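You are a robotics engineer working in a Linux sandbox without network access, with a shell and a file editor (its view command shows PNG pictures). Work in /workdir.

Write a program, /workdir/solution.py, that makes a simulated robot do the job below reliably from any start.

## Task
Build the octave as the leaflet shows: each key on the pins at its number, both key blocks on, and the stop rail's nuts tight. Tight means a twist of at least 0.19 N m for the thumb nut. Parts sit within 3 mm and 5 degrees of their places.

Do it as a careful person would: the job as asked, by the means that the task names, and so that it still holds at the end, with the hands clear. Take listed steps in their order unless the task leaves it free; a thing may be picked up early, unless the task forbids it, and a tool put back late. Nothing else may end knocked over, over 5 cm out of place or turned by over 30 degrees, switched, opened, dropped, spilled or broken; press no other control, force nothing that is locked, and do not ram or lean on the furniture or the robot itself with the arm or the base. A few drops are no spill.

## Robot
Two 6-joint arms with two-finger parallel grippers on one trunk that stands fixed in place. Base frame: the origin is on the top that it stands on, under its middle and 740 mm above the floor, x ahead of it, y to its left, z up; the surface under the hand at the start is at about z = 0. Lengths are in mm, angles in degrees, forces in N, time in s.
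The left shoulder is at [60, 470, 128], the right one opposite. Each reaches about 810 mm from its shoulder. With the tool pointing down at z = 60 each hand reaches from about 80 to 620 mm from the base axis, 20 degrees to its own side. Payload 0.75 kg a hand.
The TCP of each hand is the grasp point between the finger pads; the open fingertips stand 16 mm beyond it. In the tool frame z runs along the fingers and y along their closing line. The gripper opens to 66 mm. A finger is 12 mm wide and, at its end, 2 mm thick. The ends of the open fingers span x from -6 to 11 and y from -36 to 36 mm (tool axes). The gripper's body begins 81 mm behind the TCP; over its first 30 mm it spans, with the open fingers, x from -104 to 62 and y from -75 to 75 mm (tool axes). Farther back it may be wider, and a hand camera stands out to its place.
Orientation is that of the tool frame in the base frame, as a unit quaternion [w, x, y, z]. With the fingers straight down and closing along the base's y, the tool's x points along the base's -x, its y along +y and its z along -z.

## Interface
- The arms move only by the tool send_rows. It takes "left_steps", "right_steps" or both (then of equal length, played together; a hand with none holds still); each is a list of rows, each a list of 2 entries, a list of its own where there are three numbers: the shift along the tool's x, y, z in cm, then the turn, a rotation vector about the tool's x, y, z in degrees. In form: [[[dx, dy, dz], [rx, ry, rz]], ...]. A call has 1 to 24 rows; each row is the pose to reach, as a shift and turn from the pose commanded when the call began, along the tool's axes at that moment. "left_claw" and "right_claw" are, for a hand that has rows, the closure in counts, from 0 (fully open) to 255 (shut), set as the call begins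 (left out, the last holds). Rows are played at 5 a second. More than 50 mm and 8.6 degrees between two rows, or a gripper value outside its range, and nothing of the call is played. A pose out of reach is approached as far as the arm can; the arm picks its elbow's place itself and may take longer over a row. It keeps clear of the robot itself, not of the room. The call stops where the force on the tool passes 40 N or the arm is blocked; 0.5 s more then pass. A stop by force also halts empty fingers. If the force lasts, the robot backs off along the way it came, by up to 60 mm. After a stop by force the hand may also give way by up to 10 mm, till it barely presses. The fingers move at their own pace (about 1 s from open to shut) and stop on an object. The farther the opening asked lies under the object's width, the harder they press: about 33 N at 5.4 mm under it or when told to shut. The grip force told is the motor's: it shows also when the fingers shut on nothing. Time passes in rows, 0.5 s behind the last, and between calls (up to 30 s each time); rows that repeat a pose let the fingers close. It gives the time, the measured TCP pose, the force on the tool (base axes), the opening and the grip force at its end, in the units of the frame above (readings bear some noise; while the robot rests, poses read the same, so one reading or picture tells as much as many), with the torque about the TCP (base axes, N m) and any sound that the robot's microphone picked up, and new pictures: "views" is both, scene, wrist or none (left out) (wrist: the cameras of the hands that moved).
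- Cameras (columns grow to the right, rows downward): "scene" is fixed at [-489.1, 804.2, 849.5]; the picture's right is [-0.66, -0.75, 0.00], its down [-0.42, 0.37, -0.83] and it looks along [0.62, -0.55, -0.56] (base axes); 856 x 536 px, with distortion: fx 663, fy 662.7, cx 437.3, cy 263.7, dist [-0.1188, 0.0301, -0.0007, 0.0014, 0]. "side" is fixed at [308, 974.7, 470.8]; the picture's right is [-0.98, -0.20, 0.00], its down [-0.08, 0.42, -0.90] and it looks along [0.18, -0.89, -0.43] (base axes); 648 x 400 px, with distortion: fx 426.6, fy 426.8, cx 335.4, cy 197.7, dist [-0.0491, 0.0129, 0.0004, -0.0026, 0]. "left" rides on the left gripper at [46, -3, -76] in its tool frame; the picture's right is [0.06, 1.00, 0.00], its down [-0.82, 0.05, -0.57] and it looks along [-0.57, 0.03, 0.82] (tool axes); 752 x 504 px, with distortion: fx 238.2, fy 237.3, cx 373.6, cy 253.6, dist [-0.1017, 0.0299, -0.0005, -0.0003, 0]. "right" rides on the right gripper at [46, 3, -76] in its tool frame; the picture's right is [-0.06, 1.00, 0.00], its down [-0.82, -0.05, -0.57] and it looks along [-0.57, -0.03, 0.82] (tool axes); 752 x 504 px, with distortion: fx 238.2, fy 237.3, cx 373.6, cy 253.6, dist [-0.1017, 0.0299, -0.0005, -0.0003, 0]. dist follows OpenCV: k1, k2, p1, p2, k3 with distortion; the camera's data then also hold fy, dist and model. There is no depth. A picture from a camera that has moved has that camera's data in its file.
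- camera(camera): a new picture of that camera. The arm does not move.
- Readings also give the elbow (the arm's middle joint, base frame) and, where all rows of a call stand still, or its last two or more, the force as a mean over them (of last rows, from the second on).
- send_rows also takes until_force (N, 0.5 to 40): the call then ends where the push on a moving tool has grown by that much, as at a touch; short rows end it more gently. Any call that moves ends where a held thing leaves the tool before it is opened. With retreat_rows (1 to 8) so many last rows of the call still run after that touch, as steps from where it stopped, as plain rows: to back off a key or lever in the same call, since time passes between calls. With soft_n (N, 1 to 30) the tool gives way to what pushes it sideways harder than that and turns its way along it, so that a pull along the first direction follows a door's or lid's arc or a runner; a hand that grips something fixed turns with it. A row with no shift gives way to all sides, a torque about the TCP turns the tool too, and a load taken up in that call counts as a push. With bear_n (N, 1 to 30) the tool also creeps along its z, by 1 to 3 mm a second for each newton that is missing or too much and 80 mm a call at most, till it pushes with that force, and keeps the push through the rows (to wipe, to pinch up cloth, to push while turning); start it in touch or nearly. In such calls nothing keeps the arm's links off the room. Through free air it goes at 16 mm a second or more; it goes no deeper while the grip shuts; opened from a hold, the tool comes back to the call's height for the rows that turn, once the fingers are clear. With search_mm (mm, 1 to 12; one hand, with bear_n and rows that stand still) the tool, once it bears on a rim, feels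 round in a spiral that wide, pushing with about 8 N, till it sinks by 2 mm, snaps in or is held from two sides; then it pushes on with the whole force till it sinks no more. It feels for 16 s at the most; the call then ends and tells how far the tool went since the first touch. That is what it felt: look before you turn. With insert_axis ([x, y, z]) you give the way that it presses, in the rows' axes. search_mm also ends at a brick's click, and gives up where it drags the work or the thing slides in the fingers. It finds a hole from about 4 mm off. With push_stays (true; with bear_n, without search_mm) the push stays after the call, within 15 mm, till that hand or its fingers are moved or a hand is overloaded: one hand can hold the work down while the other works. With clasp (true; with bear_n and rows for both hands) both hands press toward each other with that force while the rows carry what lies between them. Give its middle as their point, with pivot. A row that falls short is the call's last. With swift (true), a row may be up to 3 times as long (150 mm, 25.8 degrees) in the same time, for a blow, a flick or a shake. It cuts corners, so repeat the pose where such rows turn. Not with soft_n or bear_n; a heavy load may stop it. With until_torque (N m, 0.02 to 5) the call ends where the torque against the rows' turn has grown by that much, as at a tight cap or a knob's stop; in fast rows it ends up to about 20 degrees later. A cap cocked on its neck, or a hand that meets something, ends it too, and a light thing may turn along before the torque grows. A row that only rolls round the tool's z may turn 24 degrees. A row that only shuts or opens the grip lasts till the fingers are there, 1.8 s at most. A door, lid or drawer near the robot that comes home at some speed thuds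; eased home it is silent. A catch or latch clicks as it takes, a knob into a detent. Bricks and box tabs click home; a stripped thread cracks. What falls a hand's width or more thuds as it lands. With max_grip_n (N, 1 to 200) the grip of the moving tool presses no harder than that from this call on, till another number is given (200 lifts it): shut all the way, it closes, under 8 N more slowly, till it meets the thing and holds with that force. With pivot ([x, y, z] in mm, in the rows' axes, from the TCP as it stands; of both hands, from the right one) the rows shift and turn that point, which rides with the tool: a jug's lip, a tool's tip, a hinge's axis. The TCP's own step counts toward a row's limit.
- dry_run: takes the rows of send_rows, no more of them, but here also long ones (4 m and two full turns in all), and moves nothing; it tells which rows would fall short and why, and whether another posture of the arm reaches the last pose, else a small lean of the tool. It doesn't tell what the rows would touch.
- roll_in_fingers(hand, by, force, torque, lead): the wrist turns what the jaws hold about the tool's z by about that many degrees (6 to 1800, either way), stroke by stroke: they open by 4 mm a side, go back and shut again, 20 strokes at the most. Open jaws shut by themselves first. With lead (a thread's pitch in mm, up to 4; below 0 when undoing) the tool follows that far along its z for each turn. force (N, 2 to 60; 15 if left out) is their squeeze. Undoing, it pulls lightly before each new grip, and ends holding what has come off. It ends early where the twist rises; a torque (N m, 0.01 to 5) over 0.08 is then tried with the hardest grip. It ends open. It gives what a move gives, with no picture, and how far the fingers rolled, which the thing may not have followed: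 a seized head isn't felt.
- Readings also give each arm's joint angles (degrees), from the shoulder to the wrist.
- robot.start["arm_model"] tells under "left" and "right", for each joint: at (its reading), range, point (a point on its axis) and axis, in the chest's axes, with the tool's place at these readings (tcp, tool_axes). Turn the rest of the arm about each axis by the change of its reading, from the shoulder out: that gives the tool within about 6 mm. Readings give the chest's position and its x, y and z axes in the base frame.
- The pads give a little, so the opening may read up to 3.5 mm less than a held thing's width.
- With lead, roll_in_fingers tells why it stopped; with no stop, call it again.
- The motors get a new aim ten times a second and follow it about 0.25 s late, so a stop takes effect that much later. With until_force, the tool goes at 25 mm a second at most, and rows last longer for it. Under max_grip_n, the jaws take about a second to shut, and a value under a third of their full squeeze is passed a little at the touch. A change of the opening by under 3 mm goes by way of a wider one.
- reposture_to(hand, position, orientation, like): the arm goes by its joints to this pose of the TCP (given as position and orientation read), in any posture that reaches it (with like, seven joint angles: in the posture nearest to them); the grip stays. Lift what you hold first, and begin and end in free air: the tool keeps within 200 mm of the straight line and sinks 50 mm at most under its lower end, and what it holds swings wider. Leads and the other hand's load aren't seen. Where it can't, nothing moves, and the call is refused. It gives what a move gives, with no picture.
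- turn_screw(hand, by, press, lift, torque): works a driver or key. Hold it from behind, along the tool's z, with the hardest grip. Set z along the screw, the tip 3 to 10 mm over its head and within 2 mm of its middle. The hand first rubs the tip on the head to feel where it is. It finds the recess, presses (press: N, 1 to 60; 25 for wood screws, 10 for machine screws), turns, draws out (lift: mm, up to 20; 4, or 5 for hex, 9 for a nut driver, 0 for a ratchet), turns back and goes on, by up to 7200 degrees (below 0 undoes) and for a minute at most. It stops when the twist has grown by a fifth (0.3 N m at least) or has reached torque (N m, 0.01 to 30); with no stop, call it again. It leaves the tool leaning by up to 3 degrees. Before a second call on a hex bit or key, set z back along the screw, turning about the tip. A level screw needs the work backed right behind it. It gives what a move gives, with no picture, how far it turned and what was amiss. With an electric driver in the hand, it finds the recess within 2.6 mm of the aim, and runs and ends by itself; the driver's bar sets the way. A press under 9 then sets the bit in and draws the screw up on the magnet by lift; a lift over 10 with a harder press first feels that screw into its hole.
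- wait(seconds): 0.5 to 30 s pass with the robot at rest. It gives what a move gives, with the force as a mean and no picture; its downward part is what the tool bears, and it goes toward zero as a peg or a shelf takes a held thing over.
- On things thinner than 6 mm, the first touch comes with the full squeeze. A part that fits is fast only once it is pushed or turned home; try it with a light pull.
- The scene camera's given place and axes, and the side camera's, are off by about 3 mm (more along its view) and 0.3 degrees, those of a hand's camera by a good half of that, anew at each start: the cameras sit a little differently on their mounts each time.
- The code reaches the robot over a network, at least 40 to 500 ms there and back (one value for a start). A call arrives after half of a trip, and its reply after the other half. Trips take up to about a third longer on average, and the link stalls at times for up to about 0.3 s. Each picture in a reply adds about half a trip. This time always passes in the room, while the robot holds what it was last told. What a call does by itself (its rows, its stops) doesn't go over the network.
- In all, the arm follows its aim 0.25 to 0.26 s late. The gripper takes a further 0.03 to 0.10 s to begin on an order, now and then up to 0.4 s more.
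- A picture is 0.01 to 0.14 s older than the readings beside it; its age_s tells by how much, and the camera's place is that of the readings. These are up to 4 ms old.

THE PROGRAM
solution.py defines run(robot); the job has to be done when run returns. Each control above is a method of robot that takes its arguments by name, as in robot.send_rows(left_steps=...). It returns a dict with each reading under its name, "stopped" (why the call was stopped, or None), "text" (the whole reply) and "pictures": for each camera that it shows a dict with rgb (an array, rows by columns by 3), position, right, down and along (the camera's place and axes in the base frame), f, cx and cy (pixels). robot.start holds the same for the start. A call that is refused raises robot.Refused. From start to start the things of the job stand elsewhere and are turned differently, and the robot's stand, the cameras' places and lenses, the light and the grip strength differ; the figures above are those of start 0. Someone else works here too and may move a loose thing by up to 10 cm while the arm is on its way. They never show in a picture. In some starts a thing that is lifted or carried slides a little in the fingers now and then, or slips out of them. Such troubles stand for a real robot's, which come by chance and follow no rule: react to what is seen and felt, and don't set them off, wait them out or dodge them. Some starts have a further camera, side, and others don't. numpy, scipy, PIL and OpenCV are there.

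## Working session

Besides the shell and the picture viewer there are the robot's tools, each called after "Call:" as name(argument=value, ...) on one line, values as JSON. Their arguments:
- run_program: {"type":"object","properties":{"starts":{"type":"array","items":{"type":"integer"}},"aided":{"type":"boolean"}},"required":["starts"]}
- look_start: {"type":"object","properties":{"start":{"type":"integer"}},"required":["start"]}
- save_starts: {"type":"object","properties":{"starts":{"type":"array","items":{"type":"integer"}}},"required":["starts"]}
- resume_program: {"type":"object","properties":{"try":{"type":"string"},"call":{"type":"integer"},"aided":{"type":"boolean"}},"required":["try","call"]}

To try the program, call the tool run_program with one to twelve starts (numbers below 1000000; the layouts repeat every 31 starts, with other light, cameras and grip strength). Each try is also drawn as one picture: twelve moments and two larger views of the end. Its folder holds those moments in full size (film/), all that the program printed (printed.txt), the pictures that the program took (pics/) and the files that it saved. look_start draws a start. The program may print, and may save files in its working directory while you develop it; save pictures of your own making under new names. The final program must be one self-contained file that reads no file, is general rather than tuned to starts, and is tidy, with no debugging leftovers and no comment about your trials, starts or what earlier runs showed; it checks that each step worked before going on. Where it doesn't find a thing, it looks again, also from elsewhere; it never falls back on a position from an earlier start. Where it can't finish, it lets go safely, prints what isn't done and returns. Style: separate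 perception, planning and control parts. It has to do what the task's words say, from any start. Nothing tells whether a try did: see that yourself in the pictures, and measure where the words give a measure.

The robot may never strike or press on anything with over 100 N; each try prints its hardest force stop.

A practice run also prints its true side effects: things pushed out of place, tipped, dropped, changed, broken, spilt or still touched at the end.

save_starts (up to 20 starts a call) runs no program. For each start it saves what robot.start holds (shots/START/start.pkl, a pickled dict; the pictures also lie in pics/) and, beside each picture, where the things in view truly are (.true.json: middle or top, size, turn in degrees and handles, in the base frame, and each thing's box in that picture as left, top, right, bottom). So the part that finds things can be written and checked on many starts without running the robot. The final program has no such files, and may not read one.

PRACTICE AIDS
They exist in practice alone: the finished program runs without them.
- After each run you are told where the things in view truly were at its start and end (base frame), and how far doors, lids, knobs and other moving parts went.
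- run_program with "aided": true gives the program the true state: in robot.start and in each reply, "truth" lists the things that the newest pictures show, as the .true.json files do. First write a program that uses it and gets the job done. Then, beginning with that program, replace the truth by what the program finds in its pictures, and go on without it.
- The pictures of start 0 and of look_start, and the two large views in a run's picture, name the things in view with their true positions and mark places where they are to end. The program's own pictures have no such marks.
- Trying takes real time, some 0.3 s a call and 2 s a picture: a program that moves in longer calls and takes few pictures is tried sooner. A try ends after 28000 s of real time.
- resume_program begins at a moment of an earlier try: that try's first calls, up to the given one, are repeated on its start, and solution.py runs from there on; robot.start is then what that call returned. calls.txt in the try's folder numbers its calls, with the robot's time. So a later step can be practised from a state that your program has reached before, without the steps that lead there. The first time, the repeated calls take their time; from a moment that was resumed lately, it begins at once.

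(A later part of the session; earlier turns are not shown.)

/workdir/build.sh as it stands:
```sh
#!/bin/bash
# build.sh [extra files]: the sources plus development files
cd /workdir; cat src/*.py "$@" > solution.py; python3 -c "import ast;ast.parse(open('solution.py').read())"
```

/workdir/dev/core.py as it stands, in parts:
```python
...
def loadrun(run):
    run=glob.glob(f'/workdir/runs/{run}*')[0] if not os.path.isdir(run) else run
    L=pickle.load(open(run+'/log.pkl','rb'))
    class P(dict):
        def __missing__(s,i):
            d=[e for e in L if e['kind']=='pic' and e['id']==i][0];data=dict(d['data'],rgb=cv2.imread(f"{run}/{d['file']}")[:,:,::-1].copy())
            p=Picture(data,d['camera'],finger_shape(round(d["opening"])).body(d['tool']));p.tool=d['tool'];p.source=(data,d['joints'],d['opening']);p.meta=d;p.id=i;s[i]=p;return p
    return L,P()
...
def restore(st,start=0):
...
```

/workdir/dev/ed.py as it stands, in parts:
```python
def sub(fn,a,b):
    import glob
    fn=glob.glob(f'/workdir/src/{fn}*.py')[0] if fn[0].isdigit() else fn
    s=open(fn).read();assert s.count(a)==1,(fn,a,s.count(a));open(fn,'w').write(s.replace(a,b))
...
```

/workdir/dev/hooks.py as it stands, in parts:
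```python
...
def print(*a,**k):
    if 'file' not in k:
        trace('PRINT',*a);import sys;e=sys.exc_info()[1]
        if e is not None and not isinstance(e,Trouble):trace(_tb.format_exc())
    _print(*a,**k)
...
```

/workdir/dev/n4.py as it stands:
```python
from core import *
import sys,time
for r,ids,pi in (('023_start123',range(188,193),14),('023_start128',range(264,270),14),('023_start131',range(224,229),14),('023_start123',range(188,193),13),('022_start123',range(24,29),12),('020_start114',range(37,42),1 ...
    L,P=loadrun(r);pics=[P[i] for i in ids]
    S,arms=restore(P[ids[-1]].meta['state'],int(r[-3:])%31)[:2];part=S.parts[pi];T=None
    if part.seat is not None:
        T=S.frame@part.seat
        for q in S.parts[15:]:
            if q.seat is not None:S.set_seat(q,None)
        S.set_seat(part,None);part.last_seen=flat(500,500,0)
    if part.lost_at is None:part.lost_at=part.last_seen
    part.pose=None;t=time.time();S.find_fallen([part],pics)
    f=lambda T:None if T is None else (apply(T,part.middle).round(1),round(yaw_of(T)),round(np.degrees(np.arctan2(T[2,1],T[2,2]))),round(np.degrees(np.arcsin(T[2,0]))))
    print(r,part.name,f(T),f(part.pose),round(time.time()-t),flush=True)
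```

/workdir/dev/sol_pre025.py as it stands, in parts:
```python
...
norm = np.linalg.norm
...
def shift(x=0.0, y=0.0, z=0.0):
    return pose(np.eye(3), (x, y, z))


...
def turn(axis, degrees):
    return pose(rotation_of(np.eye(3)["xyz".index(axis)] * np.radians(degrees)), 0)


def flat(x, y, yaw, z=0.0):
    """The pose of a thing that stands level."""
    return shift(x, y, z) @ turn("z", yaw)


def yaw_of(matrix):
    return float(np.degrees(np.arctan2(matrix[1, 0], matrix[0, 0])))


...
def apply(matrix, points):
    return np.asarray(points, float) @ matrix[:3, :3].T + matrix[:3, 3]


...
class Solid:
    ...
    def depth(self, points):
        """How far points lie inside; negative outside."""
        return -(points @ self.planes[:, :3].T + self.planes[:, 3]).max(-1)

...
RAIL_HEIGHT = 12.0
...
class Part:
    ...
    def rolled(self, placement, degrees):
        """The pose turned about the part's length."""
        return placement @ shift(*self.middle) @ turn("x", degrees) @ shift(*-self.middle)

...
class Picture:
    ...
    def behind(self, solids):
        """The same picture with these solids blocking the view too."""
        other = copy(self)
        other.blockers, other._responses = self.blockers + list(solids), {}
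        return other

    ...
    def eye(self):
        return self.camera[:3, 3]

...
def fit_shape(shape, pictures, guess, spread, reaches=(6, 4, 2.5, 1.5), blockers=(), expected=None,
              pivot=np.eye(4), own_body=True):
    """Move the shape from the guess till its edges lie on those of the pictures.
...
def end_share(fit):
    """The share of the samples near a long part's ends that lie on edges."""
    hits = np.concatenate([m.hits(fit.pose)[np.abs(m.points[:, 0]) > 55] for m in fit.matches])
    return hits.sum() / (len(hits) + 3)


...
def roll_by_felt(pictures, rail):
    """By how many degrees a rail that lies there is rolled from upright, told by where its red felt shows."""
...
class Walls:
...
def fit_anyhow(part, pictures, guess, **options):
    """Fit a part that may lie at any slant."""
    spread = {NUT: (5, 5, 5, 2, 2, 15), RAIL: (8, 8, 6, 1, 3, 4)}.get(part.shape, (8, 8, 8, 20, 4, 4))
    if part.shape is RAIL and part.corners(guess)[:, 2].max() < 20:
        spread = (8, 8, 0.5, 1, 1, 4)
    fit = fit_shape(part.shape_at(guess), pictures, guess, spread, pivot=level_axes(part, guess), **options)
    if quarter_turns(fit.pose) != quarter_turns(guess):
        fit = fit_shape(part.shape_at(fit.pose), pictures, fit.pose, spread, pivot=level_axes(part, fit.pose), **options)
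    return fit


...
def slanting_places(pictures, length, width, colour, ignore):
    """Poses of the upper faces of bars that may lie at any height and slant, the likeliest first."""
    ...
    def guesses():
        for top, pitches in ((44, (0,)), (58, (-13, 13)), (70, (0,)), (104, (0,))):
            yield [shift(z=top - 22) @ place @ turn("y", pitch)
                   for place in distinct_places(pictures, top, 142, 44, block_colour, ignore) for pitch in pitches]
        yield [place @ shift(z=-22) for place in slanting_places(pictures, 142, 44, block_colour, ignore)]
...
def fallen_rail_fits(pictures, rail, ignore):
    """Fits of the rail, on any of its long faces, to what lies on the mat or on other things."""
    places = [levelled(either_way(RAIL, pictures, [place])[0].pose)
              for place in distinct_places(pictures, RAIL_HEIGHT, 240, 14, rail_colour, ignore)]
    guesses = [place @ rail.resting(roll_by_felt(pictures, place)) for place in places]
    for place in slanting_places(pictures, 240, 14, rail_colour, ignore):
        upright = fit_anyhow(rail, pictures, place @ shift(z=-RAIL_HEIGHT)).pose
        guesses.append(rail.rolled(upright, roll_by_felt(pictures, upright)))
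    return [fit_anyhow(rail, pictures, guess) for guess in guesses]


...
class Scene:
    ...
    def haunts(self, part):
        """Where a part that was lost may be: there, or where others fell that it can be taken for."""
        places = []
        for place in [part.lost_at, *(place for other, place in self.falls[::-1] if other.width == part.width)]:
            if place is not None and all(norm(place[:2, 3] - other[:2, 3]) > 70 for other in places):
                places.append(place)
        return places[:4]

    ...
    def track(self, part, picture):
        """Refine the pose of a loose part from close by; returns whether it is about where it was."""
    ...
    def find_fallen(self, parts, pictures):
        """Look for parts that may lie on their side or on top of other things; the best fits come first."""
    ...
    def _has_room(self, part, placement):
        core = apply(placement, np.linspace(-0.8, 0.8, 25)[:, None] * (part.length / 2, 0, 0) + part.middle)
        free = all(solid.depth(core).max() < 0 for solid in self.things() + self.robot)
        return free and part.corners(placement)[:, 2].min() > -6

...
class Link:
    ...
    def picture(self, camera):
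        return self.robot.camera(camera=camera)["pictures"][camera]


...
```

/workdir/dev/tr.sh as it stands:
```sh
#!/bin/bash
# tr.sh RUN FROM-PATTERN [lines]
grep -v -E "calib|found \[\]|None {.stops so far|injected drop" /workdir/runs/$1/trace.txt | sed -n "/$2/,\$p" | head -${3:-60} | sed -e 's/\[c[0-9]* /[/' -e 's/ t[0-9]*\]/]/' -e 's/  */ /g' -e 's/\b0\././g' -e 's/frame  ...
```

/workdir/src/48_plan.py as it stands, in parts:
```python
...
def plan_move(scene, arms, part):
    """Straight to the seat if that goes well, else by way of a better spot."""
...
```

View /workdir/v/a.png

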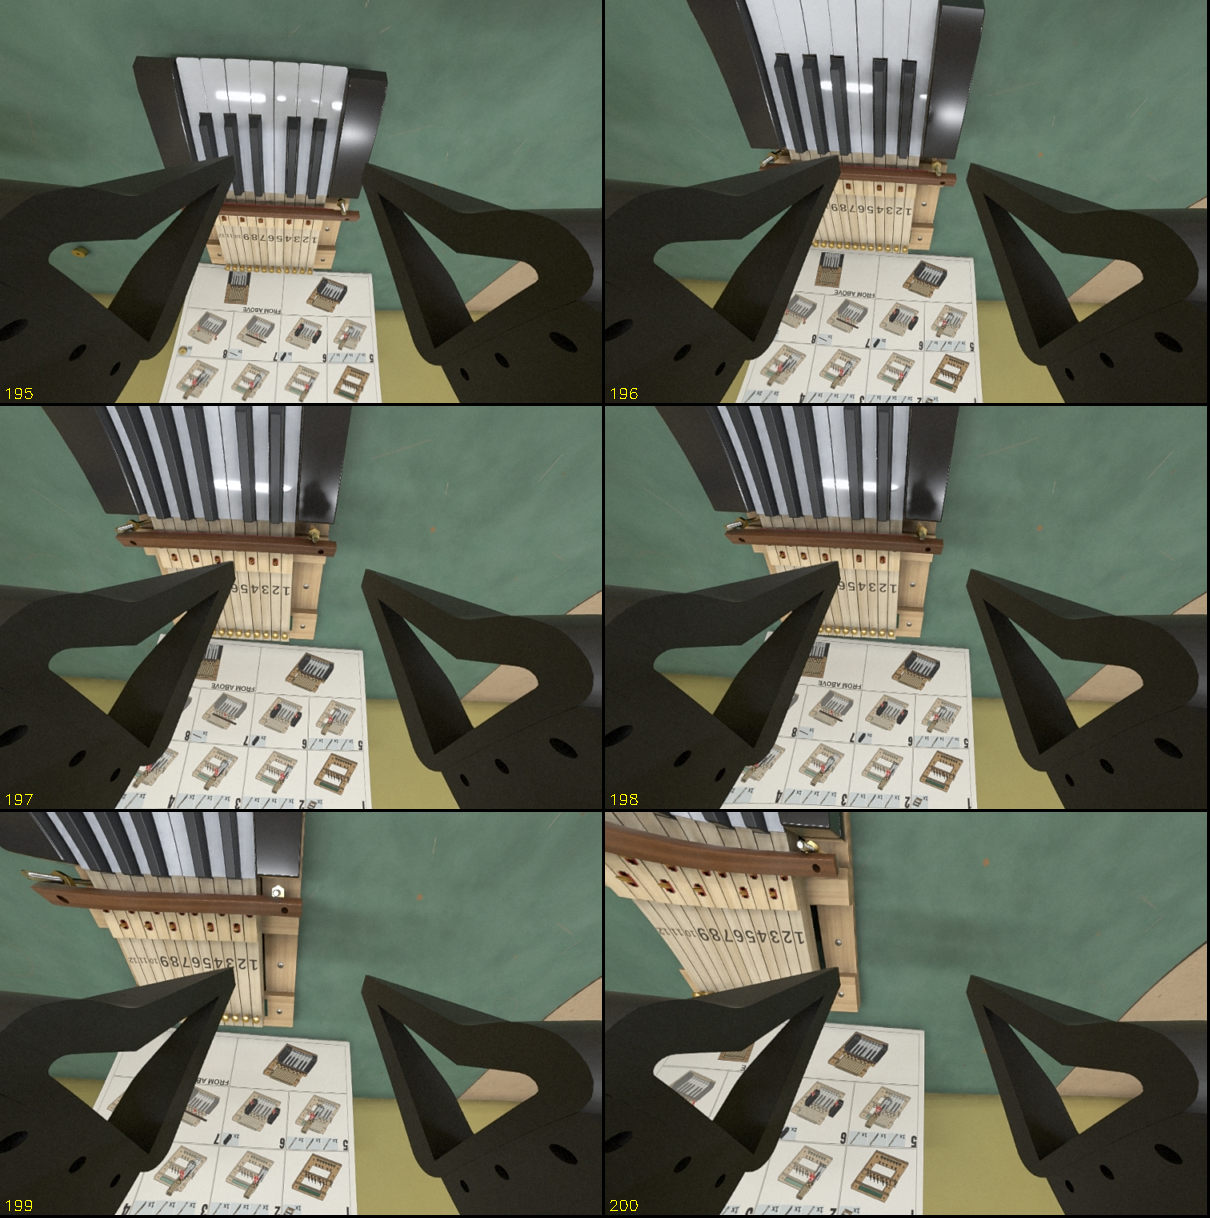

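```bash
cd /workdir/dev && cat > n5.py <<'E'
from core import *
import sys,time
L,P=loadrun('025_start168')
for ids in (range(195,201),range(204,210)):
    pics=[P[i] for i in ids]
    S,arms=restore(pics[-1].meta['state']);part=S.parts[14]
    print([ (t['centre'],t.get('tilt'),t['yaw']) for t in pics[-1].meta['truth'] if 'rail' in t['name']])
    things=S.things()+S.robot
    pp=[p.behind(S.robot) for p in pics]
    def ignore(spot):
        far = min(norm(picture.eye[:2] - spot[:2]) for picture in pp) > 260
        return far or any(solid.depth(np.array(spot)) > -4 for solid in things)
    d=lambda T:(apply(T,part.middle).round(1),round(yaw_of(T)),'r',round(np.degrees(np.arctan2(T[2,1],T[2,2]))),'p',round(np.degrees(np.arcsin(-T[2,0]))))
    print('slant',[d(T) for T in slanting_places(pp,240,14,rail_colour,ignore)])
    t=time.time()
    for r in fallen_rail_fits(pp,part,ignore):
        f=fit_anyhow(part,pp,r.pose,reaches=(2.5,1.5),blockers=things)
        print(d(f.pose),f.seen,round(f.share,2),round(end_share(f),2),S._has_room(part,f.pose))
    print(time.time()-t)
    T=flat(376,-45,92)@shift(z=70)
    for roll in (28,-28):
        f=fit_shape(part.shape,pp,T@turn('x',roll)@shift(*-part.middle),(8,8,6,15,3,4),pivot=shift(*part.middle))
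        f=fit_anyhow(part,pp,f.pose,reaches=(2.5,1.5),blockers=things)
        print('true',d(f.pose),f.seen,round(f.share,2),round(end_share(f),2),S._has_room(part,f.pose))
E
python3 n5.py; grep -n "def rail_colour" -A8 ../src/*.py; grep -n "def roll_by_felt" -A18 ../src/*.py; grep -n "def bar_places" -A32 ../src/*.py;  grep -n "def against_mat" -A12 ../src/*.py; cat ../src/20_parts.py | sed -n '/^class Part/,$p'
```

```text
[([376.0, -45.0, 70.0], 28, 92.0)]
slant [(array([373.4, -41. ,  74. ]), 90, 'r', 0, 'p', 4), (array([369. , -19.4,  79.9]), 90, 'r', 0, 'p', 6)]
(array([407.6,  86.9,   6. ]), 76, 'r', 0, 'p', -1) 276 0.07 0.01 False
(array([367.6, -46.4,   7.2]), 93, 'r', 0, 'p', -1) 0 0.0 0.0 False
(array([394.2, 106.4,   6. ]), -86, 'r', 0, 'p', 0) 424 0.04 0.01 False
(array([408.1, -20. ,   6.5]), 92, 'r', 1, 'p', -2) 179 0.16 0.17 False
(array([373.5, -44.2,  68.2]), 90, 'r', -1, 'p', 1) 802 0.52 0.52 True
(array([369.6, -23.5,  67.5]), 90, 'r', -179, 'p', 2) 912 0.53 0.47 True
15.482665538787842
true (array([373.7, -45. ,  69.6]), 92, 'r', 26, 'p', 0) 794 0.97 0.96 True
true (array([373.8, -44.9,  69.8]), 92, 'r', 1, 'p', 0) 795 0.52 0.51 True
[([376.0, -45.0, 70.0], 28, 92.0)]
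slant [(array([371.5, -53.5,  78.6]), 95, 'r', 0, 'p', -5), (array([371. , -30.5,  78.6]), 88, 'r', 0, 'p', 9), (array([373.9, -41.3,  76.4]), 92, 'r', 0, 'p', 4)]
(array([368.5, -26. ,   6.2]), 83, 'r', 0, 'p', -1) 110 0.34 0.33 False
(array([413.6,   1.2,   6.3]), -92, 'r', 0, 'p', -1) 248 0.1 0.11 False
(array([411.2, -28.3,   6.1]), -91, 'r', -1, 'p', -4) 93 0.25 0.23 False
(array([418. , -98.1,   5.6]), -94, 'r', 0, 'p', 1) 129 0.17 0.17 False
(array([369. , -51.7,  71.9]), 95, 'r', 0, 'p', -6) 650 0.51 0.48 True
(array([370.7, -34.9,  65.4]), 87, 'r', 90, 'p', 8) 775 0.49 0.5 False
(array([372. , -42.1,  66.4]), 93, 'r', 92, 'p', 2) 787 0.55 0.59 True
15.042343616485596
true (array([373.9, -44.9,  70. ]), 92, 'r', 26, 'p', 0) 671 0.97 0.96 True
true (array([373.8, -44.7,  70. ]), 92, 'r', -11, 'p', 0) 657 0.4 0.38 True
../src/44_others.py:24:def rail_colour(red, blue, dark):
../src/44_others.py-25-    return np.clip(red / 0.7, 0, 1) * np.clip(1.0 + 0.5 * dark, 0.5, 1)
../src/44_others.py-26-
../src/44_others.py-27-
../src/44_others.py-28-def brass_colour(red, blue, dark):
../src/44_others.py-29-    return np.clip(red / 0.3, 0, 1)
../src/44_others.py-30-
../src/44_others.py-31-
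../src/44_others.py-32-def bar_places(picture, z, length, width, colour, ignore, count):
../src/44_others.py:114:def roll_by_felt(pictures, rail):
../src/44_others.py-115-    """By how many degrees a rail that lies there is rolled from upright, told by where its red felt shows."""
../src/44_others.py-116-    def contrast(picture, y):
../src/44_others.py-117-        lines = [apply(rail, np.linspace((x0, y, RAIL_HEIGHT), (x1, y, RAIL_HEIGHT), 12))
../src/44_others.py-118-                 for x0, x1 in ((-115, -92), (-78, 78), (92, 115))]
../src/44_others.py-119-        before, middle, after = (redness(picture.colours(line))[picture.shows(line)] for line in lines)
../src/44_others.py-120-        return np.median(middle) - np.median(np.r_[before, after]) if min(len(middle), len(before) + len(after)) > 5 else 0.0
../src/44_others.py-121-    left, top, right = (np.mean(sorted(contrast(picture, y) for picture in pictures)[-2:]) for y in (6, 0, -6))
../src/44_others.py-122-    return 180 if top > 0.3 else 0 if max(left, right) < 0.35 else 90 if left > right else 270
../src/44_others.py-123-
../src/44_others.py-124-
../src/44_others.py-125-def find_rails(picture, ignore):
../src/44_others.py-126-    fits = [either_way(RAIL, [picture], [place])[0]
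../src/44_others.py-127-            for place in bar_places(picture, RAIL_HEIGHT, 240, 14, rail_colour, ignore, 2)]
../src/44_others.py-128-    return [fit for fit in fits if fit.good(110, 0.85) and not roll_by_felt([picture], fit.pose)]
../src/44_others.py-129-
../src/44_others.py-130-
../src/44_others.py-131-def find_nuts(picture, ignore):
../src/44_others.py-132-    fits = [fit_shape(NUT, [picture], place, LYING, (4, 2.5, 1.5))
../src/44_others.py:32:def bar_places(picture, z, length, width, colour, ignore, count):
../src/44_others.py-33-    """Rough poses of level rectangles of that size and colour, the clearest first."""
../src/44_others.py-34-    step = 2.0
../src/44_others.py-35-    colours, valid, points = near_view(picture, z, step, 1.4 * picture.eye[2])
../src/44_others.py-36-    if valid.sum() < 500:
../src/44_others.py-37-        return []
../src/44_others.py-38-    layers = np.dstack([colour(*against_mat(colours, valid)) * valid, valid]).astype(np.float32)
../src/44_others.py-39-    size, long, wide = layers.shape[0], round(length / step), round(width / step)
../src/44_others.py-40-    peaks = []
../src/44_others.py-41-    for yaw in np.arange(0, 180, 600 / length) if length > width else [0]:
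../src/44_others.py-42-        spin = cv2.getRotationMatrix2D((size / 2, size / 2), -yaw, 1)
../src/44_others.py-43-        turned = cv2.warpAffine(layers, spin, (size, size))
../src/44_others.py-44-
../src/44_others.py-45-        def mean(rows, columns, offset=(0, 0), unseen=0.3):
../src/44_others.py-46-            total = np.roll(cv2.blur(turned, (columns, rows)), offset, (0, 1))
../src/44_others.py-47-            return (total[..., 0] + 0.2 * unseen) / (total[..., 1] + 0.2)
../src/44_others.py-48-        sides = [mean(long, 4, (0, k * (wide // 2 + 4))) for k in (1, -1)]
../src/44_others.py-49-        ends = [mean(4, wide, (k * (long // 2 + 4), 0)) for k in (1, -1)]
../src/44_others.py-50-        merit = mean(long - 2, wide - 2, unseen=0.0) - 0.3 * sum(sides) - 0.15 * sum(ends)
../src/44_others.py-51-        tops = np.argwhere((merit > 0.15) & (merit >= cv2.dilate(merit, np.ones((9, 9)))))
../src/44_others.py-52-        for (row, column), (c, r) in zip(tops, np.c_[tops[:, ::-1], np.ones(len(tops))] @ cv2.invertAffineTransform(spin).T):
../src/44_others.py-53-            peaks.append((merit[row, column], *(points[0, 0, :2] + step * np.array([r, c])), yaw))
../src/44_others.py-54-    chosen = []
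../src/44_others.py-55-    for _, x, y, yaw in sorted(peaks, reverse=True):
../src/44_others.py-56-        if len(chosen) < count and all(norm(p[:2, 3] - (x, y)) > 25 for p in chosen) and not ignore((x, y, z - 3)):
../src/44_others.py-57-            chosen.append(flat(x, y, yaw))
../src/44_others.py-58-    return chosen
../src/44_others.py-59-
../src/44_others.py-60-
../src/44_others.py-61-def either_way(shape, pictures, guesses, blockers=()):
../src/44_others.py-62-    """The fits of the shape as guessed and turned end for end, the better one first."""
../src/44_others.py-63-    fits = [[], []]
../src/44_others.py-64-    for guess in guesses:
../src/44_others.py:10:def against_mat(colours, valid):
../src/44_others.py-11-    """How much redder, bluer and darker than the mat each point of a view is."""
../src/44_others.py-12-    red, green, blue = np.moveaxis(np.log(colours.clip(0) + 12), -1, 0)
../src/44_others.py-13-    layers = red - green, blue - green, -green
../src/44_others.py-14-    mat = valid & (layers[0] < np.percentile(layers[0][valid], 15) + 0.08)
../src/44_others.py-15-    return [layer - np.median(layer[mat]) for layer in layers]
../src/44_others.py-16-
../src/44_others.py-17-
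../src/44_others.py-18-def block_colour(red, blue, dark):
../src/44_others.py-19-    """Black, or the grey of a sheen on black."""
../src/44_others.py-20-    grey = np.minimum(np.minimum(1.5 - np.abs(red - 0.28) / 0.12, blue / 0.06), (dark + 0.8) / 0.4)
../src/44_others.py-21-    return np.clip(np.maximum(dark / 0.7, grey), 0, 1)
../src/44_others.py-22-
class Part:
    """A loose part.

    place is its pose on the frame, and turns are the yaws that leave it looking the same.
    entry is the height over its place at which it meets its pins, and play the misalignment
    allowed there (x and y in mm, yaw in degrees). grips are tool poses on the part, each with
    a cost; fetch_grips serve only to carry it nearer, slide_grips to draw it over the table,
    and righting_grips to turn it over. slants are those, in degrees, from which it settles
    on its foot and on its flank.
    """

    def __init__(self, name, shape, toppled, side, width, place, entry, play, slants, grips, fetch_grips, righting_grips,
                 slide_grips=(), turns=(0,)):
        self.name, self.shape, self.side, self.width = name, shape, side, width
        self._shapes = [shape] + [toppled(turn("x", 90 * quarter)[2, :3].round()) for quarter in (1, 2, 3)]
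        low, high = self.corners(np.eye(4)).min(0), self.corners(np.eye(4)).max(0)
        self.middle, self.length = (low + high) / 2, high[0] - low[0]
        self.turns = [turn("z", yaw) for yaw in turns]
        self.seats = [place @ turned for turned in self.turns]
        self.entry, self.play, self.slants = entry, np.array(play), slants
        self.grips = sorted(grips, key=lambda pair: pair[0])
        self.fetch_grips = sorted([*grips, *fetch_grips], key=lambda pair: pair[0])
        self.righting_grips, self.slide_grips = righting_grips, slide_grips
        self.dead_ends = []
        self.number = None
        self.pose = None
        self.last_seen = None
        self.lost_at = None
        self.seat = None

    def seen_at(self, placement):
        self.pose = self.last_seen = self.lost_at = placement

    def shape_at(self, placement):
        """The shape with the edges that show when the part lies so."""
        return self._shapes[quarter_turns(placement)]

    def corners(self, placement):
        return apply(placement, np.concatenate([solid.corners for solid in self.shape_at(placement).solids]))

    def pressed(self):
        """The part's solids when a weight lies on it in its place: a key's front goes down."""
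        dip = KEY_DIP if self.number else 0.0
        return [Solid(solid.corners + np.outer(dip * solid.corners[:, 0].clip(None, 0), UP)) for solid in self.shape.solids]

    def resting(self, roll):
        """The pose at which the part, rolled so far about its length, touches the table round the origin."""
        rolled = turn("x", roll) @ shift(z=-self.middle[2])
        return shift(z=-self.corners(rolled)[:, 2].min()) @ rolled

    def settled(self, placement):
        """Where the part comes to lie when it is let go at a slant on a level surface."""
        lying = levelled(placement) @ self.resting(90 * quarter_turns(placement))
        before, after = self.corners(placement), self.corners(lying)
        lowest = before[:, 2].argmin()
        return shift(*(before - after)[lowest, :2], before[lowest, 2]) @ lying

    def rolled(self, placement, degrees):
        """The pose turned about the part's length."""
        return placement @ shift(*self.middle) @ turn("x", degrees) @ shift(*-self.middle)

    def width_in(self, grip):
        """How wide the part is between the fingertips of this grip."""
        if self.shape is NUT or is_plain(grip):
            return self.width
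        line = np.linspace(-33, 33, 133)
        points = apply(grip, [(x, y, 14) for x in (-1, 6) for y in line]).reshape(2, -1, 3)
        inside = line[np.max([solid.depth(points).max(0) for solid in self.shape.solids], 0) > -0.3]
        return np.ptp(inside) if len(inside) else self.width


def key_part(number):
    spots = [(x, BUTTON_TOP) for x in (-3, 3, 9, 15, 21, 27)] + [(44, STICK_TOP)]
    spots += [(-45, 26.6), (-70, 26.6)] if number in NATURALS else []
    attitudes = [(abs(lean - 8) / 12, 180, lean) for lean in (-20, -10, 0, 8, 15, 21, 26, 30, 34)]
    attitudes += [(1 + abs(lean - 5) / 8, 0, lean) for lean in (-32, -26, -20, -13, -5, 5, 15)]
    grips = [(cost + abs(x - 12) / 25, grip_pose(x, top - 8 + abs(lean) / 25, yaw, lean))
             for x, top in spots for cost, yaw, lean in attitudes]
    righting = button_grips([sign * slant for sign in (1, -1) for slant in (35, 45, 52, 58, 64, 70)])
    righting += face_grips(2, STICK_TOP / 2, 4, (11,))
    for quarter in (1, 3):
        righting += face_grips(quarter, BUTTON_TOP / 2, -2, (11,)) + face_grips(quarter, STICK_TOP / 2, -2, (44,))
    part = Part(f"key {number}", KEY_SHAPES[number], partial(toppled_key, number), "left" if number <= 6 else "right", 13,
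                key_seat(number), BALANCE_PIN_TOP - KEY_BED, (0.8, 0.65, 0.18), ((0, 8, 16), (0, 20, 40)),
                grips, [(2 + cost, grip) for cost, grip in button_grips((0, 20, -20))], righting, end_grips(110, 14))
    part.number = number
    return part


def block_part(side, sign):
    """The grips for seating keep the block's square end in the camera's view."""
    def grips(spots, leans=(0, -10, 10, -20, 20, -30, 30)):
        return [(abs(x) / 15 + abs(lean) / 12, grip_pose(x, BLOCK_HEIGHT - 11, yaw, lean))
                for x, yaw in spots for lean in leans]
    righting = [grip for quarter, depth in ((1, 8), (2, 12), (3, 8))
                for grip in face_grips(quarter, BLOCK_HEIGHT / 2, depth, (0, -25, 25), (0, -20, 20, -35, 35))]
    return Part(f"{side} key block", BLOCK, toppled_block, side, 40, shift(BLOCK_X, sign * STUD_Y, BOARD_TOP),
                DOWEL_TOP - BOARD_TOP, (0.9, 0.7, 0.4), ((0, 26, 31), (0, 30, 40)),
                grips([(-24, 0), (-12, 0), (0, 0), (12, 0), (24, 0), (18, 180), (28, 180)]),
                grips([(-28, 180), (-14, 180), (0, 180)]) + grips(product((-28, 0, 28), (0, 180)), (-40, 40)),
                righting, end_grips(64, 29))


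def rail_part():
    """The grips for seating keep both of the rail's holes in the camera's view."""
    grips = [(abs(x + 55) / 20 + abs(lean + 10) / 12, grip_pose(x, 2.5 + abs(lean) / 15, 0, lean))
             for x in (-55, -68) for lean in (-34, -28, -20, -10, 0)]
    anywhere = [(1 + abs(x) / 40 + abs(lean) / 12 + abs(tilt) / 3, grip_pose(x, 3 + abs(lean) / 15 + abs(tilt) / 6, 0, lean, tilt))
                for x in (0, -50, 50) for lean in (-25, 0, 25) for tilt in (-20, -15, -9, 0, 9, 15, 20)]
    righting = [grip for quarter in (1, 2, 3) for grip in face_grips(quarter, RAIL_HEIGHT / 2, -0.5, (0, 50))]
    return Part("stop rail", RAIL, toppled_rail, "left", 14, flat(STUD_X, 0, 90, COLLAR_TOP), STUD_TOP - COLLAR_TOP,
                (0.5, 0.5, 0.15), ((0, 38), (0, 36)), grips, anywhere, righting, end_grips(108, 5), (0, 180))


def nut_part(side, sign):
    def grips(leans):
        return [(abs(lean) / 10, grip_pose(0, 2.5 + abs(lean) / 12, 0, lean, centred=True)) for lean in leans]
    righting = [(abs(abs(lean) - 36) / 30, shift(z=NUT_HEIGHT - RIM_HEIGHT / 2) @ turn("x", -90 * quarter)
                 @ grip_pose(0, rise, yaw, lean) @ shift(z=beyond))
                for quarter, rise, beyond in ((1, 0, 4), (2, 1.5, 1.5), (3, 0, 4))
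                for yaw in (90, -90) for lean in (0, -30, 30, -36, 36, -42, 42)]
    return Part(f"{side} thumb nut", NUT, toppled_nut, "right", 26, shift(STUD_X, sign * STUD_Y, NUT_SEAT),
                STUD_TOP - NUT_SEAT, (0.6, 0.6, 180), ((0, 6, 12), (0, 5, 10)),
                grips([0]), grips([10, 20, 30, -10, -20]), righting, turns=range(0, 360, 30))


def parts_in_order():
    sides = (("left", 1), ("right", -1))
    return [*map(key_part, KEYS), *(block_part(*side) for side in sides), rail_part(),
            *(nut_part(*side) for side in sides[::-1])]
```

```bash
cd /workdir && python3 - <<'E'
exec(open('dev/ed.py').read())
sub('45','RAIL: (8, 8, 6, 1, 3, 4)}','RAIL: (8, 8, 6, 12, 3, 4)}')
sub('45','''        upright = fit_anyhow(rail, pictures, place @ shift(z=-RAIL_HEIGHT)).pose
        guesses.append(rail.rolled(upright, roll_by_felt(pictures, upright)))
''','''        fits = [fit_anyhow(rail, pictures, rail.rolled(place @ shift(z=-RAIL_HEIGHT), roll)) for roll in (0, -30, 30)]
        upright = fit_anyhow(rail, pictures, max(fits, key=long_share).pose).pose
        guesses.append(rail.rolled(upright, roll_by_felt(pictures, upright)))
''')
sub('46','''        """Where a part that was lost may be: there, or where others fell that it can be taken for."""
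        places = []
''','''        """Where a part that was lost may be: there, or where others fell that it can be taken for."""
        if part.last_seen is None:
            return []
        places = []
''')
E
cd dev; cat >> n5.py <<'E'
    S.find_fallen([part],pics);print('FOUND',part.pose is not None and d(part.pose))
    t=time.time();pl=plan_move(S,arms,part)
    print(pl and (pl.arm.side,pl.cost,pl.seat is not None,pl.slide,(pl.source@pl.grip)[:3,2:].T.round(2),pl.spot is not None and d(pl.spot)),time.time()-t)
    print([S.track(part,p) and d(part.pose) for p in pics])
E
python3 n5.py; python3 n4.py 2>&1 | tail -30 | cut -c1-200; sed -n '/^def plan_move/,/^def [a-z_]*(.*):$/p' ../src/48_plan.py
```

```text
[([376.0, -45.0, 70.0], 28, 92.0)]
slant [(array([373.4, -41. ,  74. ]), 90, 'r', 0, 'p', 4), (array([369. , -19.4,  79.9]), 90, 'r', 0, 'p', 6)]
(array([407.6,  86.9,   6. ]), 76, 'r', 0, 'p', -1) 276 0.07 0.01 False
(array([367.6, -46.4,   7.2]), 93, 'r', 0, 'p', -1) 0 0.0 0.0 False
(array([394.2, 106.4,   6. ]), -86, 'r', 0, 'p', 0) 424 0.04 0.01 False
(array([408.1, -20. ,   6.5]), 92, 'r', 1, 'p', -2) 179 0.16 0.17 False
(array([373.7, -45. ,  69.6]), 92, 'r', 26, 'p', 0) 794 0.97 0.96 True
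(array([373.3, -31.9,  69.7]), 92, 'r', 26, 'p', 0) 807 0.72 0.62 True
13.214855432510376
true (array([373.7, -45. ,  69.6]), 92, 'r', 26, 'p', 0) 794 0.97 0.96 True
true (array([373.6, -44.9,  69.9]), 92, 'r', 3, 'p', 0) 795 0.51 0.5 True
FOUND (array([373.7, -45. ,  69.6]), 92, 'r', 26, 'p', 0)
('left', np.float64(7.371936094999111), False, False, array([[ -0.25,  -0.43,  -0.87],
       [377.37, -35.8 ,  82.65]]), (array([270., 210.,   6.]), -178, 'r', 0, 'p', 0)) 0.9000024795532227
[(array([374.4, -45. ,  69.5]), 92, 'r', 24, 'p', 0), (array([373.7, -44.7,  69.5]), 92, 'r', 25, 'p', 1), (array([373.4, -45. ,  70. ]), 92, 'r', 26, 'p', 0), (array([373.3, -45.5,  70.9]), 92, 'r', 26, 'p', -1), (array([373.4, -44.8,  71.5]), 92, 'r', 27, 'p', -1), (array([373.6, -43.5,  72.2]), 92, 'r', 28, 'p', -1)]
[([376.0, -45.0, 70.0], 28, 92.0)]
slant [(array([371.5, -53.5,  78.6]), 95, 'r', 0, 'p', -5), (array([371. , -30.5,  78.6]), 88, 'r', 0, 'p', 9), (array([373.9, -41.3,  76.4]), 92, 'r', 0, 'p', 4)]
(array([368.5, -26. ,   6.2]), 83, 'r', 0, 'p', -1) 110 0.34 0.33 False
(array([413.6,   1.2,   6.3]), -92, 'r', 0, 'p', -1) 248 0.1 0.11 False
(array([411.5, -28.2,   6.1]), -91, 'r', -4, 'p', -4) 93 0.26 0.24 False
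(array([418. , -98.1,   5.6]), -94, 'r', 0, 'p', 1) 129 0.17 0.17 False
(array([373.9, -44.9,  70. ]), 92, 'r', 26, 'p', 0) 671 0.97 0.96 True
(array([373.9, -36.9,  69.6]), 91, 'r', 107, 'p', 3) 812 0.71 0.59 True
(array([373.9, -44.9,  70. ]), 92, 'r', 26, 'p', 0) 671 0.97 0.96 True
13.721574783325195
true (array([373.9, -44.9,  70. ]), 92, 'r', 26, 'p', 0) 671 0.97 0.96 True
true (array([373.7, -44.7,  70. ]), 92, 'r', -10, 'p', 0) 657 0.41 0.39 True
FOUND (array([373.9, -44.9,  70. ]), 92, 'r', 26, 'p', 0)
('left', np.float64(6.917805622445967), False, False, array([[ -0.25,  -0.43,  -0.87],
       [377.66, -35.77,  82.98]]), (array([270., 210.,   6.]), -178, 'r', 0, 'p', 0)) 0.9038527011871338
[(array([374., -45.,  70.]), 91, 'r', 25, 'p', 0), (array([374. , -45. ,  69.8]), 92, 'r', 26, 'p', 0), (array([373.8, -45.5,  70.4]), 92, 'r', 27, 'p', -1), (array([373.5, -45.7,  70.6]), 92, 'r', 27, 'p', -1), (array([373.6, -44.9,  70.8]), 92, 'r', 28, 'p', -1), False]
023_start123 stop rail (array([369.1, -54.5,  63.4]), -88, 0, 0) (array([366.4, -52.8,  63.6]), 92, 3, 0) 16
023_start128 stop rail (array([382.2, -45.4,  62.9]), -88, 0, 0) (array([383. , -21. ,  57.3]), 89, -11, -7) 18
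023_start131 stop rail (array([381.6, -42.2,  64. ]), -92, 0, 0) (array([379.8, -42.4,  66.2]), 88, 0, 0) 15
023_start123 right key block (array([ 287.3, -162.2,   41.4]), 2, 0, 0) (array([ 285.2, -160.2,   41.2]), 3, 1, 0) 9
022_start123 left key block None (array([275.7,  97.2,  29.9]), 0, -47, -1) 28
020_start114 left key block None None 29
023_start130 stop rail None (array([470.7, 313.3,   4.5]), 155, -178, 0) 16
023_start127 stop rail None (array([328. , 395.1,   6.9]), -82, 90, 1) 14
def plan_move(scene, arms, part):
    """Straight to the seat if that goes well, else by way of a better spot."""
    if quarter_turns(part.pose):
        return plan_righting(scene, arms, part)
    plans = [plan_seating(scene, arm, part, part.pose) for arm in arms]
    best = min(filter(None, plans), key=lambda plan: plan.cost + 2 * (plan.arm.side != part.side), default=None)
    for planner in (plan_fetch, plan_slide) if stands_plainly(part.pose) else (plan_fetch,):
        if best is None or best.cost >= 10:
            plan = planner(scene, arms, part)
            best = plan if plan and cheaper(plan.cost + 3, best) else best
    return best


def in_the_way(scene, part, plan):
```

```bash
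cd /workdir && ./build.sh && python3 dev/names.py; diff dev/sol_pre025.py solution.py
```

```text
undefined set()
unused []
unknown attrs set()
duplicates []
1349c1349
<     spread = {NUT: (5, 5, 5, 2, 2, 15), RAIL: (8, 8, 6, 1, 3, 4)}.get(part.shape, (8, 8, 8, 20, 4, 4))
---
>     spread = {NUT: (5, 5, 5, 2, 2, 15), RAIL: (8, 8, 6, 12, 3, 4)}.get(part.shape, (8, 8, 8, 20, 4, 4))
1466c1466,1467
<         upright = fit_anyhow(rail, pictures, place @ shift(z=-RAIL_HEIGHT)).pose
---
>         fits = [fit_anyhow(rail, pictures, rail.rolled(place @ shift(z=-RAIL_HEIGHT), roll)) for roll in (0, -30, 30)]
>         upright = fit_anyhow(rail, pictures, max(fits, key=long_share).pose).pose
1531a1533,1534
>         if part.last_seen is None:
>             return []
```

```bash
cd /workdir && for s in 160 161 163 167; do echo "#### $s"; dev/tr.sh 025_start$s "INJECT stop rail" 70 170 | grep -v -E " rel |lowered|SEAT|review|look_over|found" | head -42; done
```

```text
#### 160
[p235] INJECT stop rail [383.9, 55.7, 99.4, -55.0] .0
[p241] FALLEN stop rail 6 [402.5, 81.8, 38.4, 145.4, 'r103p14'] true [('stop rail', [406.0, 86.0, 38.0], 110, 145.0), ('sharp key', [390.0, 13.0, 50.0], 0, -92.0)]
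[p241] plan ('left', 5.4, 'x0 z6.0 cam-0 zdir[-. -1. -.]', [387.9, 327.0, 4.3, 145.4, 'r38p-0'])
[p242] track T [('112/.96', [398.6, 85.7, 41.4, 145.4, 'r104p14'])]
[p243] track T [('111/.94', [391.5, 92.2, 47.5, 145.2, 'r104p13'])]
[p244] track T [('116/.97', [391.7, 92.0, 49.3, 145.1, 'r106p12'])]
[p244] PRINT stop rail: the fingers did not close on it
[p247] FALLEN stop rail 3 [393.3, 88.1, 37.6, 145.4, 'r107p15'] true [('stop rail', [406.0, 86.0, 38.0], 110, 145.0), ('tural key', [365.0, 23.0, 50.0], 0, -92.0)]
[p247] plan ('left', 9.7, 'x0 z6.0 cam-0 zdir[-. -1. -.]', [387.9, 327.0, 4.3, 145.4, 'r38p-0'])
[p248] track T [('114/.94', [392.7, 90.9, 44.7, 145.4, 'r107p14'])]
[p249] track T [('116/.96', [393.3, 90.5, 45.8, 145.2, 'r109p13'])]
[p249] PRINT stop rail: the fingers did not close on it
[p252] FALLEN stop rail 3 [393.5, 87.5, 37.3, 145.3, 'r107p15'] true [('stop rail', [406.0, 86.0, 38.0], 110, 145.0), ('tural key', [365.0, 23.0, 50.0], 0, -92.0)]
[p252] plan ('left', 9.3, 'x50 z6.0 cam-180 zdir[ . -1. -.]', [387.9, 327.0, 4.3, 145.3, 'r38p-0'])
[p252] PRINT stop rail: the left hand has no way to [354. 138. 64.]
[p252] plan ('left', 11.9, 'x50 z6.0 cam-0 zdir[-. -1. -.]', [387.9, 327.0, 4.3, 145.3, 'r38p-0'])
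[p253] track T [('159/.92', [400.0, 85.4, 44.4, 144.9, 'r107p12'])]
[p254] track T [('161/.92', [404.1, 82.5, 45.7, 144.5, 'r107p11'])]
[p255] track T [('150/.92', [402.7, 83.7, 46.1, 144.6, 'r109p11'])]
[p255] PRINT stop rail: the fingers did not close on it
[p258] FALLEN stop rail 3 [401.4, 82.3, 39.7, 145.4, 'r108p15'] true [('stop rail', [406.0, 86.0, 38.0], 110, 145.0), ('sharp key', [390.0, 13.0, 50.0], 0, -92.0)]
[p258] plan ('left', 11.5, 'x50 z6.0 cam180 zdir[. 1. .]', [392.1, 333.0, 4.3, 145.4, 'r-38p-0'])
[p259] track T [('82/.94', [396.6, 87.6, 42.7, -33.9, 'r-107p-16'])]
[p260] track T [('82/.95', [392.2, 91.2, 43.6, -34.0, 'r-106p-16'])]
[p261] track T [('84/.93', [391.1, 92.3, 45.2, -34.1, 'r-105p-16'])]
[p261] PRINT stop rail: the fingers did not close on it
[p264] FALLEN stop rail 3 [402.2, 83.2, 38.3, 145.4, 'r93p15'] true [('stop rail', [406.0, 86.0, 38.0], 110, 145.0), ('sharp key', [390.0, 13.0, 50.0], 0, -92.0)]
[p264] plan ('left', 5.5, 'x0 z6.0 cam0 zdir[-. 1. .]', [392.1, 333.0, 4.3, 145.4, 'r-38p-0'])
[p265] track T [('115/.90', [403.4, 82.8, 39.3, -34.5, 'r-94p-14'])]
[p265] grasped 11.5 12.0
[p265] ASIDE [3.4 4.94]
[p265] put_down [392.1, 333.0, 4.3, 145.4, 'r-38p-0'] 11.5
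[p265] plan ('left', 3.2, 'x-68 z3.8 cam180 zdir[ .34 . -.94]', None)
[p266] track T [('162/.94', [391.9, 333.5, .8, -35.0])]
[p266] grasped 12.9 14
[p267] load T 162/.94 slid [ .01 .41 -.14 -.07 -.06 .1 ] 12.9
[p268] load T 162/.94 slid [ .05 -.13 -.15 -.19 -.11 -.09] 12.9
[p269] load T 162/.94 slid [ .01 -.04 -.04 -.09 -.02 -.02] 12.9
[p270] load T 162/.94 slid [-.01 -.1 .05 -.23 .01 -.05] 12.9
[p271] load T 162/.94 slid [ .01 -.01 -.06 -.03 .02 . ] 12.9
[p272] load T 162/.94 slid [ .06 -.12 -.03 .12 -.06 -.11] 12.9
[p273] load T 151/.83 slid [-.15 . .25 .09 .13 .01] 12.9
#### 161
[p208] INJECT stop rail [332.7, 40.8, 99.2, -84.3] 11.4
[p209] load False 147/.55 slid [ . . . -. . .] 11.2
[p209] put_down [660.5, 421.0, -1.6, -71.4] 11.2
[p209] plan ('left', 2.8, 'x-68 z4.4 cam180 zdir[ .47 . -.88]', None)
[p210] track False [('152/.39', [658.6, 428.4, -7.5, -72.1])]
[p210] PRINT stop rail: it is not where it was seen
[p213] FALLEN stop rail 3 [617.1, 534.1, 5.6, 107.9, 'r87p1'] true [('stop rail', [619.0, 540.0, 7.0], 90, 109.0), ('sharp key', [364.0, 15.0, 50.0], 0, -84.0)]
[p213] plan ('left', 4.3, 'x0 z6.0 cam-0 zdir[-. -1. -.]', [506.5, 418.9, 4.3, 107.9, 'r38p-0'])
[p214] track T [('110/.99', [615.0, 540.6, 10.9, 108.2, 'r87p-1'])]
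[p215] track T [('115/.95', [614.9, 541.1, 11.1, 108.3, 'r88p-1'])]
[p215] PRINT stop rail: the fingers did not close on it
[p218] FALLEN stop rail 3 [619.8, 534.9, 4.3, 108.0, 'r87p0'] true [('stop rail', [621.0, 541.0, 7.0], 90, 109.0), ('sharp key', [364.0, 15.0, 50.0], 0, -84.0)]
[p218] plan ('left', 4.3, 'x0 z6.0 cam-180 zdir[ . -1. -.]', [506.5, 418.9, 4.3, 108.0, 'r38p-0'])
[p219] track T [('108/1.00', [621.4, 530.4, 8.2, 108.0, 'r87p-0'])]
[p220] track T [('110/1.00', [621.4, 529.5, 8.7, 107.9, 'r88p0'])]
[p220] grasped 11.2 12.0
[p220] put_down [506.5, 418.9, 4.3, 108.0, 'r38p-0'] 11.2
[p220] plan ('left', 2.8, 'x-68 z4.4 cam180 zdir[ .47 . -.88]', None)
[p221] track False [('152/.22', [513.1, 429.0, -2.5, -72.8])]
[p221] PRINT stop rail: it is not where it was seen
[p224] FALLEN stop rail 3 [543.6, 446.8, 5.0, 122.0, 'r6p3'] true [('stop rail', [540.0, 450.0, 12.0], 15, 123.0), ('sharp key', [364.0, 15.0, 50.0], 0, -84.0)]
[p224] plan ('left', 2.8, 'x-68 z4.4 cam180 zdir[ .47 . -.88]', None)
[p225] track T [('162/.90', [542.4, 447.1, 6.8, -58.0, 'r-12p-2'])]
[p225] grasped 12.8 14
[p226] load T 162/.90 slid [ 1.35 -.23 -1.09 -.22 -.86 -.35] 12.8
[p227] load T 162/.90 slid [-.39 -.2 -.34 -.11 .3 -.07] 12.8
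[p228] load T 162/.90 slid [ .02 -.01 -. -.19 -.02 .02] 12.8
[p229] load T 162/.90 slid [ .39 .05 -.55 -.1 -.1 -.02] 12.8
[p230] load T 162/.90 slid [-.43 -.14 .76 -.02 .07 . ] 12.8
[p231] load T 162/.90 slid [ .17 .05 -.29 -.08 -.03 -. ] 12.8
[p232] load T 162/.90 slid [-.73 -.14 .6 -.18 .39 .08] 12.8
[p233] load T 162/.90 slid [ .81 .22 -.64 -.22 -.41 .03] 12.8
[p234] load T 150/.84 slid [-.11 -.09 .18 -.02 .03 -.03] 12.8
[p236] PRINT Not done: right thumb nut, left thumb nut
[p236] end, real 2527
#### 163
[p213] INJECT stop rail [370.5, -28.6, 97.7, -86.4] .0
[p219] FALLEN stop rail 6 [370.6, -25.4, 68.8, 90.7, 'r89p4'] true [('stop rail', [378.0, -29.0, 70.0], 31, 91.0), ('tural key', [373.0, -36.0, 50.0], 0, -89.0)]
[p219] plan ('right', 7.0, 'x50 z6.0 cam180 zdir[. 1. .]', [363.7, -330.0, 4.3, 90.7, 'r-38p-0'])
[p220] track T [('83/.70', [377.1, -15.8, 65.2, -89.1, 'r-93p-2'])]
[p221] track T [('84/.79', [364.2, -17.1, 66.0, -88.5, 'r-94p-1'])]
[p222] track T [('88/.78', [360.1, -20.7, 63.6, -88.6, 'r-93p-1'])]
[p222] PRINT stop rail: the fingers did not close on it
[p225] FALLEN stop rail 3 [379.3, -29.1, 61.4, 91.0] true [('stop rail', [376.0, -30.0, 68.0], 0, 91.0), ('ave frame', [384.0, -36.0, 41.0], 0, -89.0)]
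[p225] plan ('left', 3.7, 'x-68 z4.4 cam180 zdir[ .47 . -.88]', None)
[p226] track T [('162/.86', [379.2, -29.1, 62.8, -88.9])]
[p226] grasped 13.0 14
[p227] load T 148/.87 slid [ 1.03 -.37 -.06 -.46 .13 -.05] 12.9
[p228] load T 148/.87 slid [ .12 -.11 -.18 -.74 -.01 -.01] 12.9
[p229] load T 148/.87 slid [-1.07 -.26 .82 -.31 .43 .11] 12.9
[p230] load T 148/.87 slid [ .89 .1 -.75 -.43 -.31 -.09] 12.9
[p231] load T 148/.87 slid [-.09 -.01 -.04 -.06 .08 . ] 12.9
[p232] load T 148/.87 slid [ .05 -. .04 -.08 -.06 -. ] 12.9
[p233] load T 148/.87 slid [ .03 .01 .59 .31 -.42 . ] 12.7
[p234] load T 148/.86 slid [ .11 -.04 .35 .01 -.22 -.02] 12.7
[p236] PRINT Not done: right thumb nut, left thumb nut
[p236] end, real 2628
#### 167
[p227] INJECT stop rail [343.5, 44.1, 98.9, -76.3] .0
[p233] FALLEN stop rail 6 [338.6, 41.6, 72.4, 105.0, 'r-89p2'] true [('stop rail', [334.0, 36.0, 74.0], 89, -75.0), ('tural key', [339.0, 32.0, 50.0], 0, -90.0)]
[p233] plan ('left', 4.2, 'x0 z6.0 cam-0 zdir[-. -1. -.]', [326.4, 329.0, 4.3, 105.0, 'r38p-0'])
[p234] track T [('115/.99', [338.8, 37.4, 78.5, -74.9, 'r89p-1'])]
[p235] track T [('116/.97', [339.5, 34.7, 79.6, -75.0, 'r89p-1'])]
[p235] PRINT stop rail: the fingers did not close on it
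[p238] FALLEN stop rail 3 [337.8, 41.5, 74.2, 105.2, 'r-89p1'] true [('stop rail', [334.0, 36.0, 74.0], 89, -75.0), ('tural key', [339.0, 32.0, 50.0], 0, -90.0)]
[p238] plan ('left', 4.2, 'x0 z6.0 cam-180 zdir[ . -1. -.]', [326.4, 329.0, 4.3, 105.2, 'r38p-0'])
[p239] track T [('108/.98', [335.6, 47.7, 78.5, -74.7, 'r89p-1'])]
[p240] track T [('111/.98', [335.4, 48.7, 79.2, -74.8, 'r89p-1'])]
[p240] grasped 11.4 12.0
[p240] put_down [326.4, 329.0, 4.3, 105.2, 'r38p-0'] 11.4
[p240] plan ('left', 2.8, 'x-68 z4.4 cam180 zdir[ .47 . -.88]', None)
[p241] track T [('162/.94', [329.8, 337.7, 2.2, -74.5])]
[p242] track T [('162/.92', [330.0, 337.4, .3, -74.7])]
[p242] grasped 13.0 14
[p243] load T 162/.92 slid [-.16 .97 .91 -.13 .11 .69] 13.0
[p244] load T 162/.92 slid [-.05 -.18 -.32 -.11 .32 -.1 ] 13.0
[p245] load T 162/.92 slid [-.19 -.1 .19 .08 .05 -.05] 13.0
[p246] load T 162/.92 slid [ .05 -.01 -.05 .04 -.01 -.03] 13.0
[p247] load T 162/.92 slid [ .31 -.02 -.2 -.01 -.11 -.07] 13.0
[p248] load T 162/.92 slid [-.22 -.1 .19 .05 .06 -.04] 13.0
[p249] load T 162/.92 slid [-.12 -.05 .02 -.06 .08 -.01] 13.0
[p250] load T 162/.92 slid [-.62 -.38 .66 .1 .22 -.18] 13.0
[p251] load T 150/.81 slid [ 1.04 -.04 -.21 -.28 -.6 -.09] 13.0
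[p253] PRINT Not done: right thumb nut, left thumb nut
[p253] end, real 2800
```

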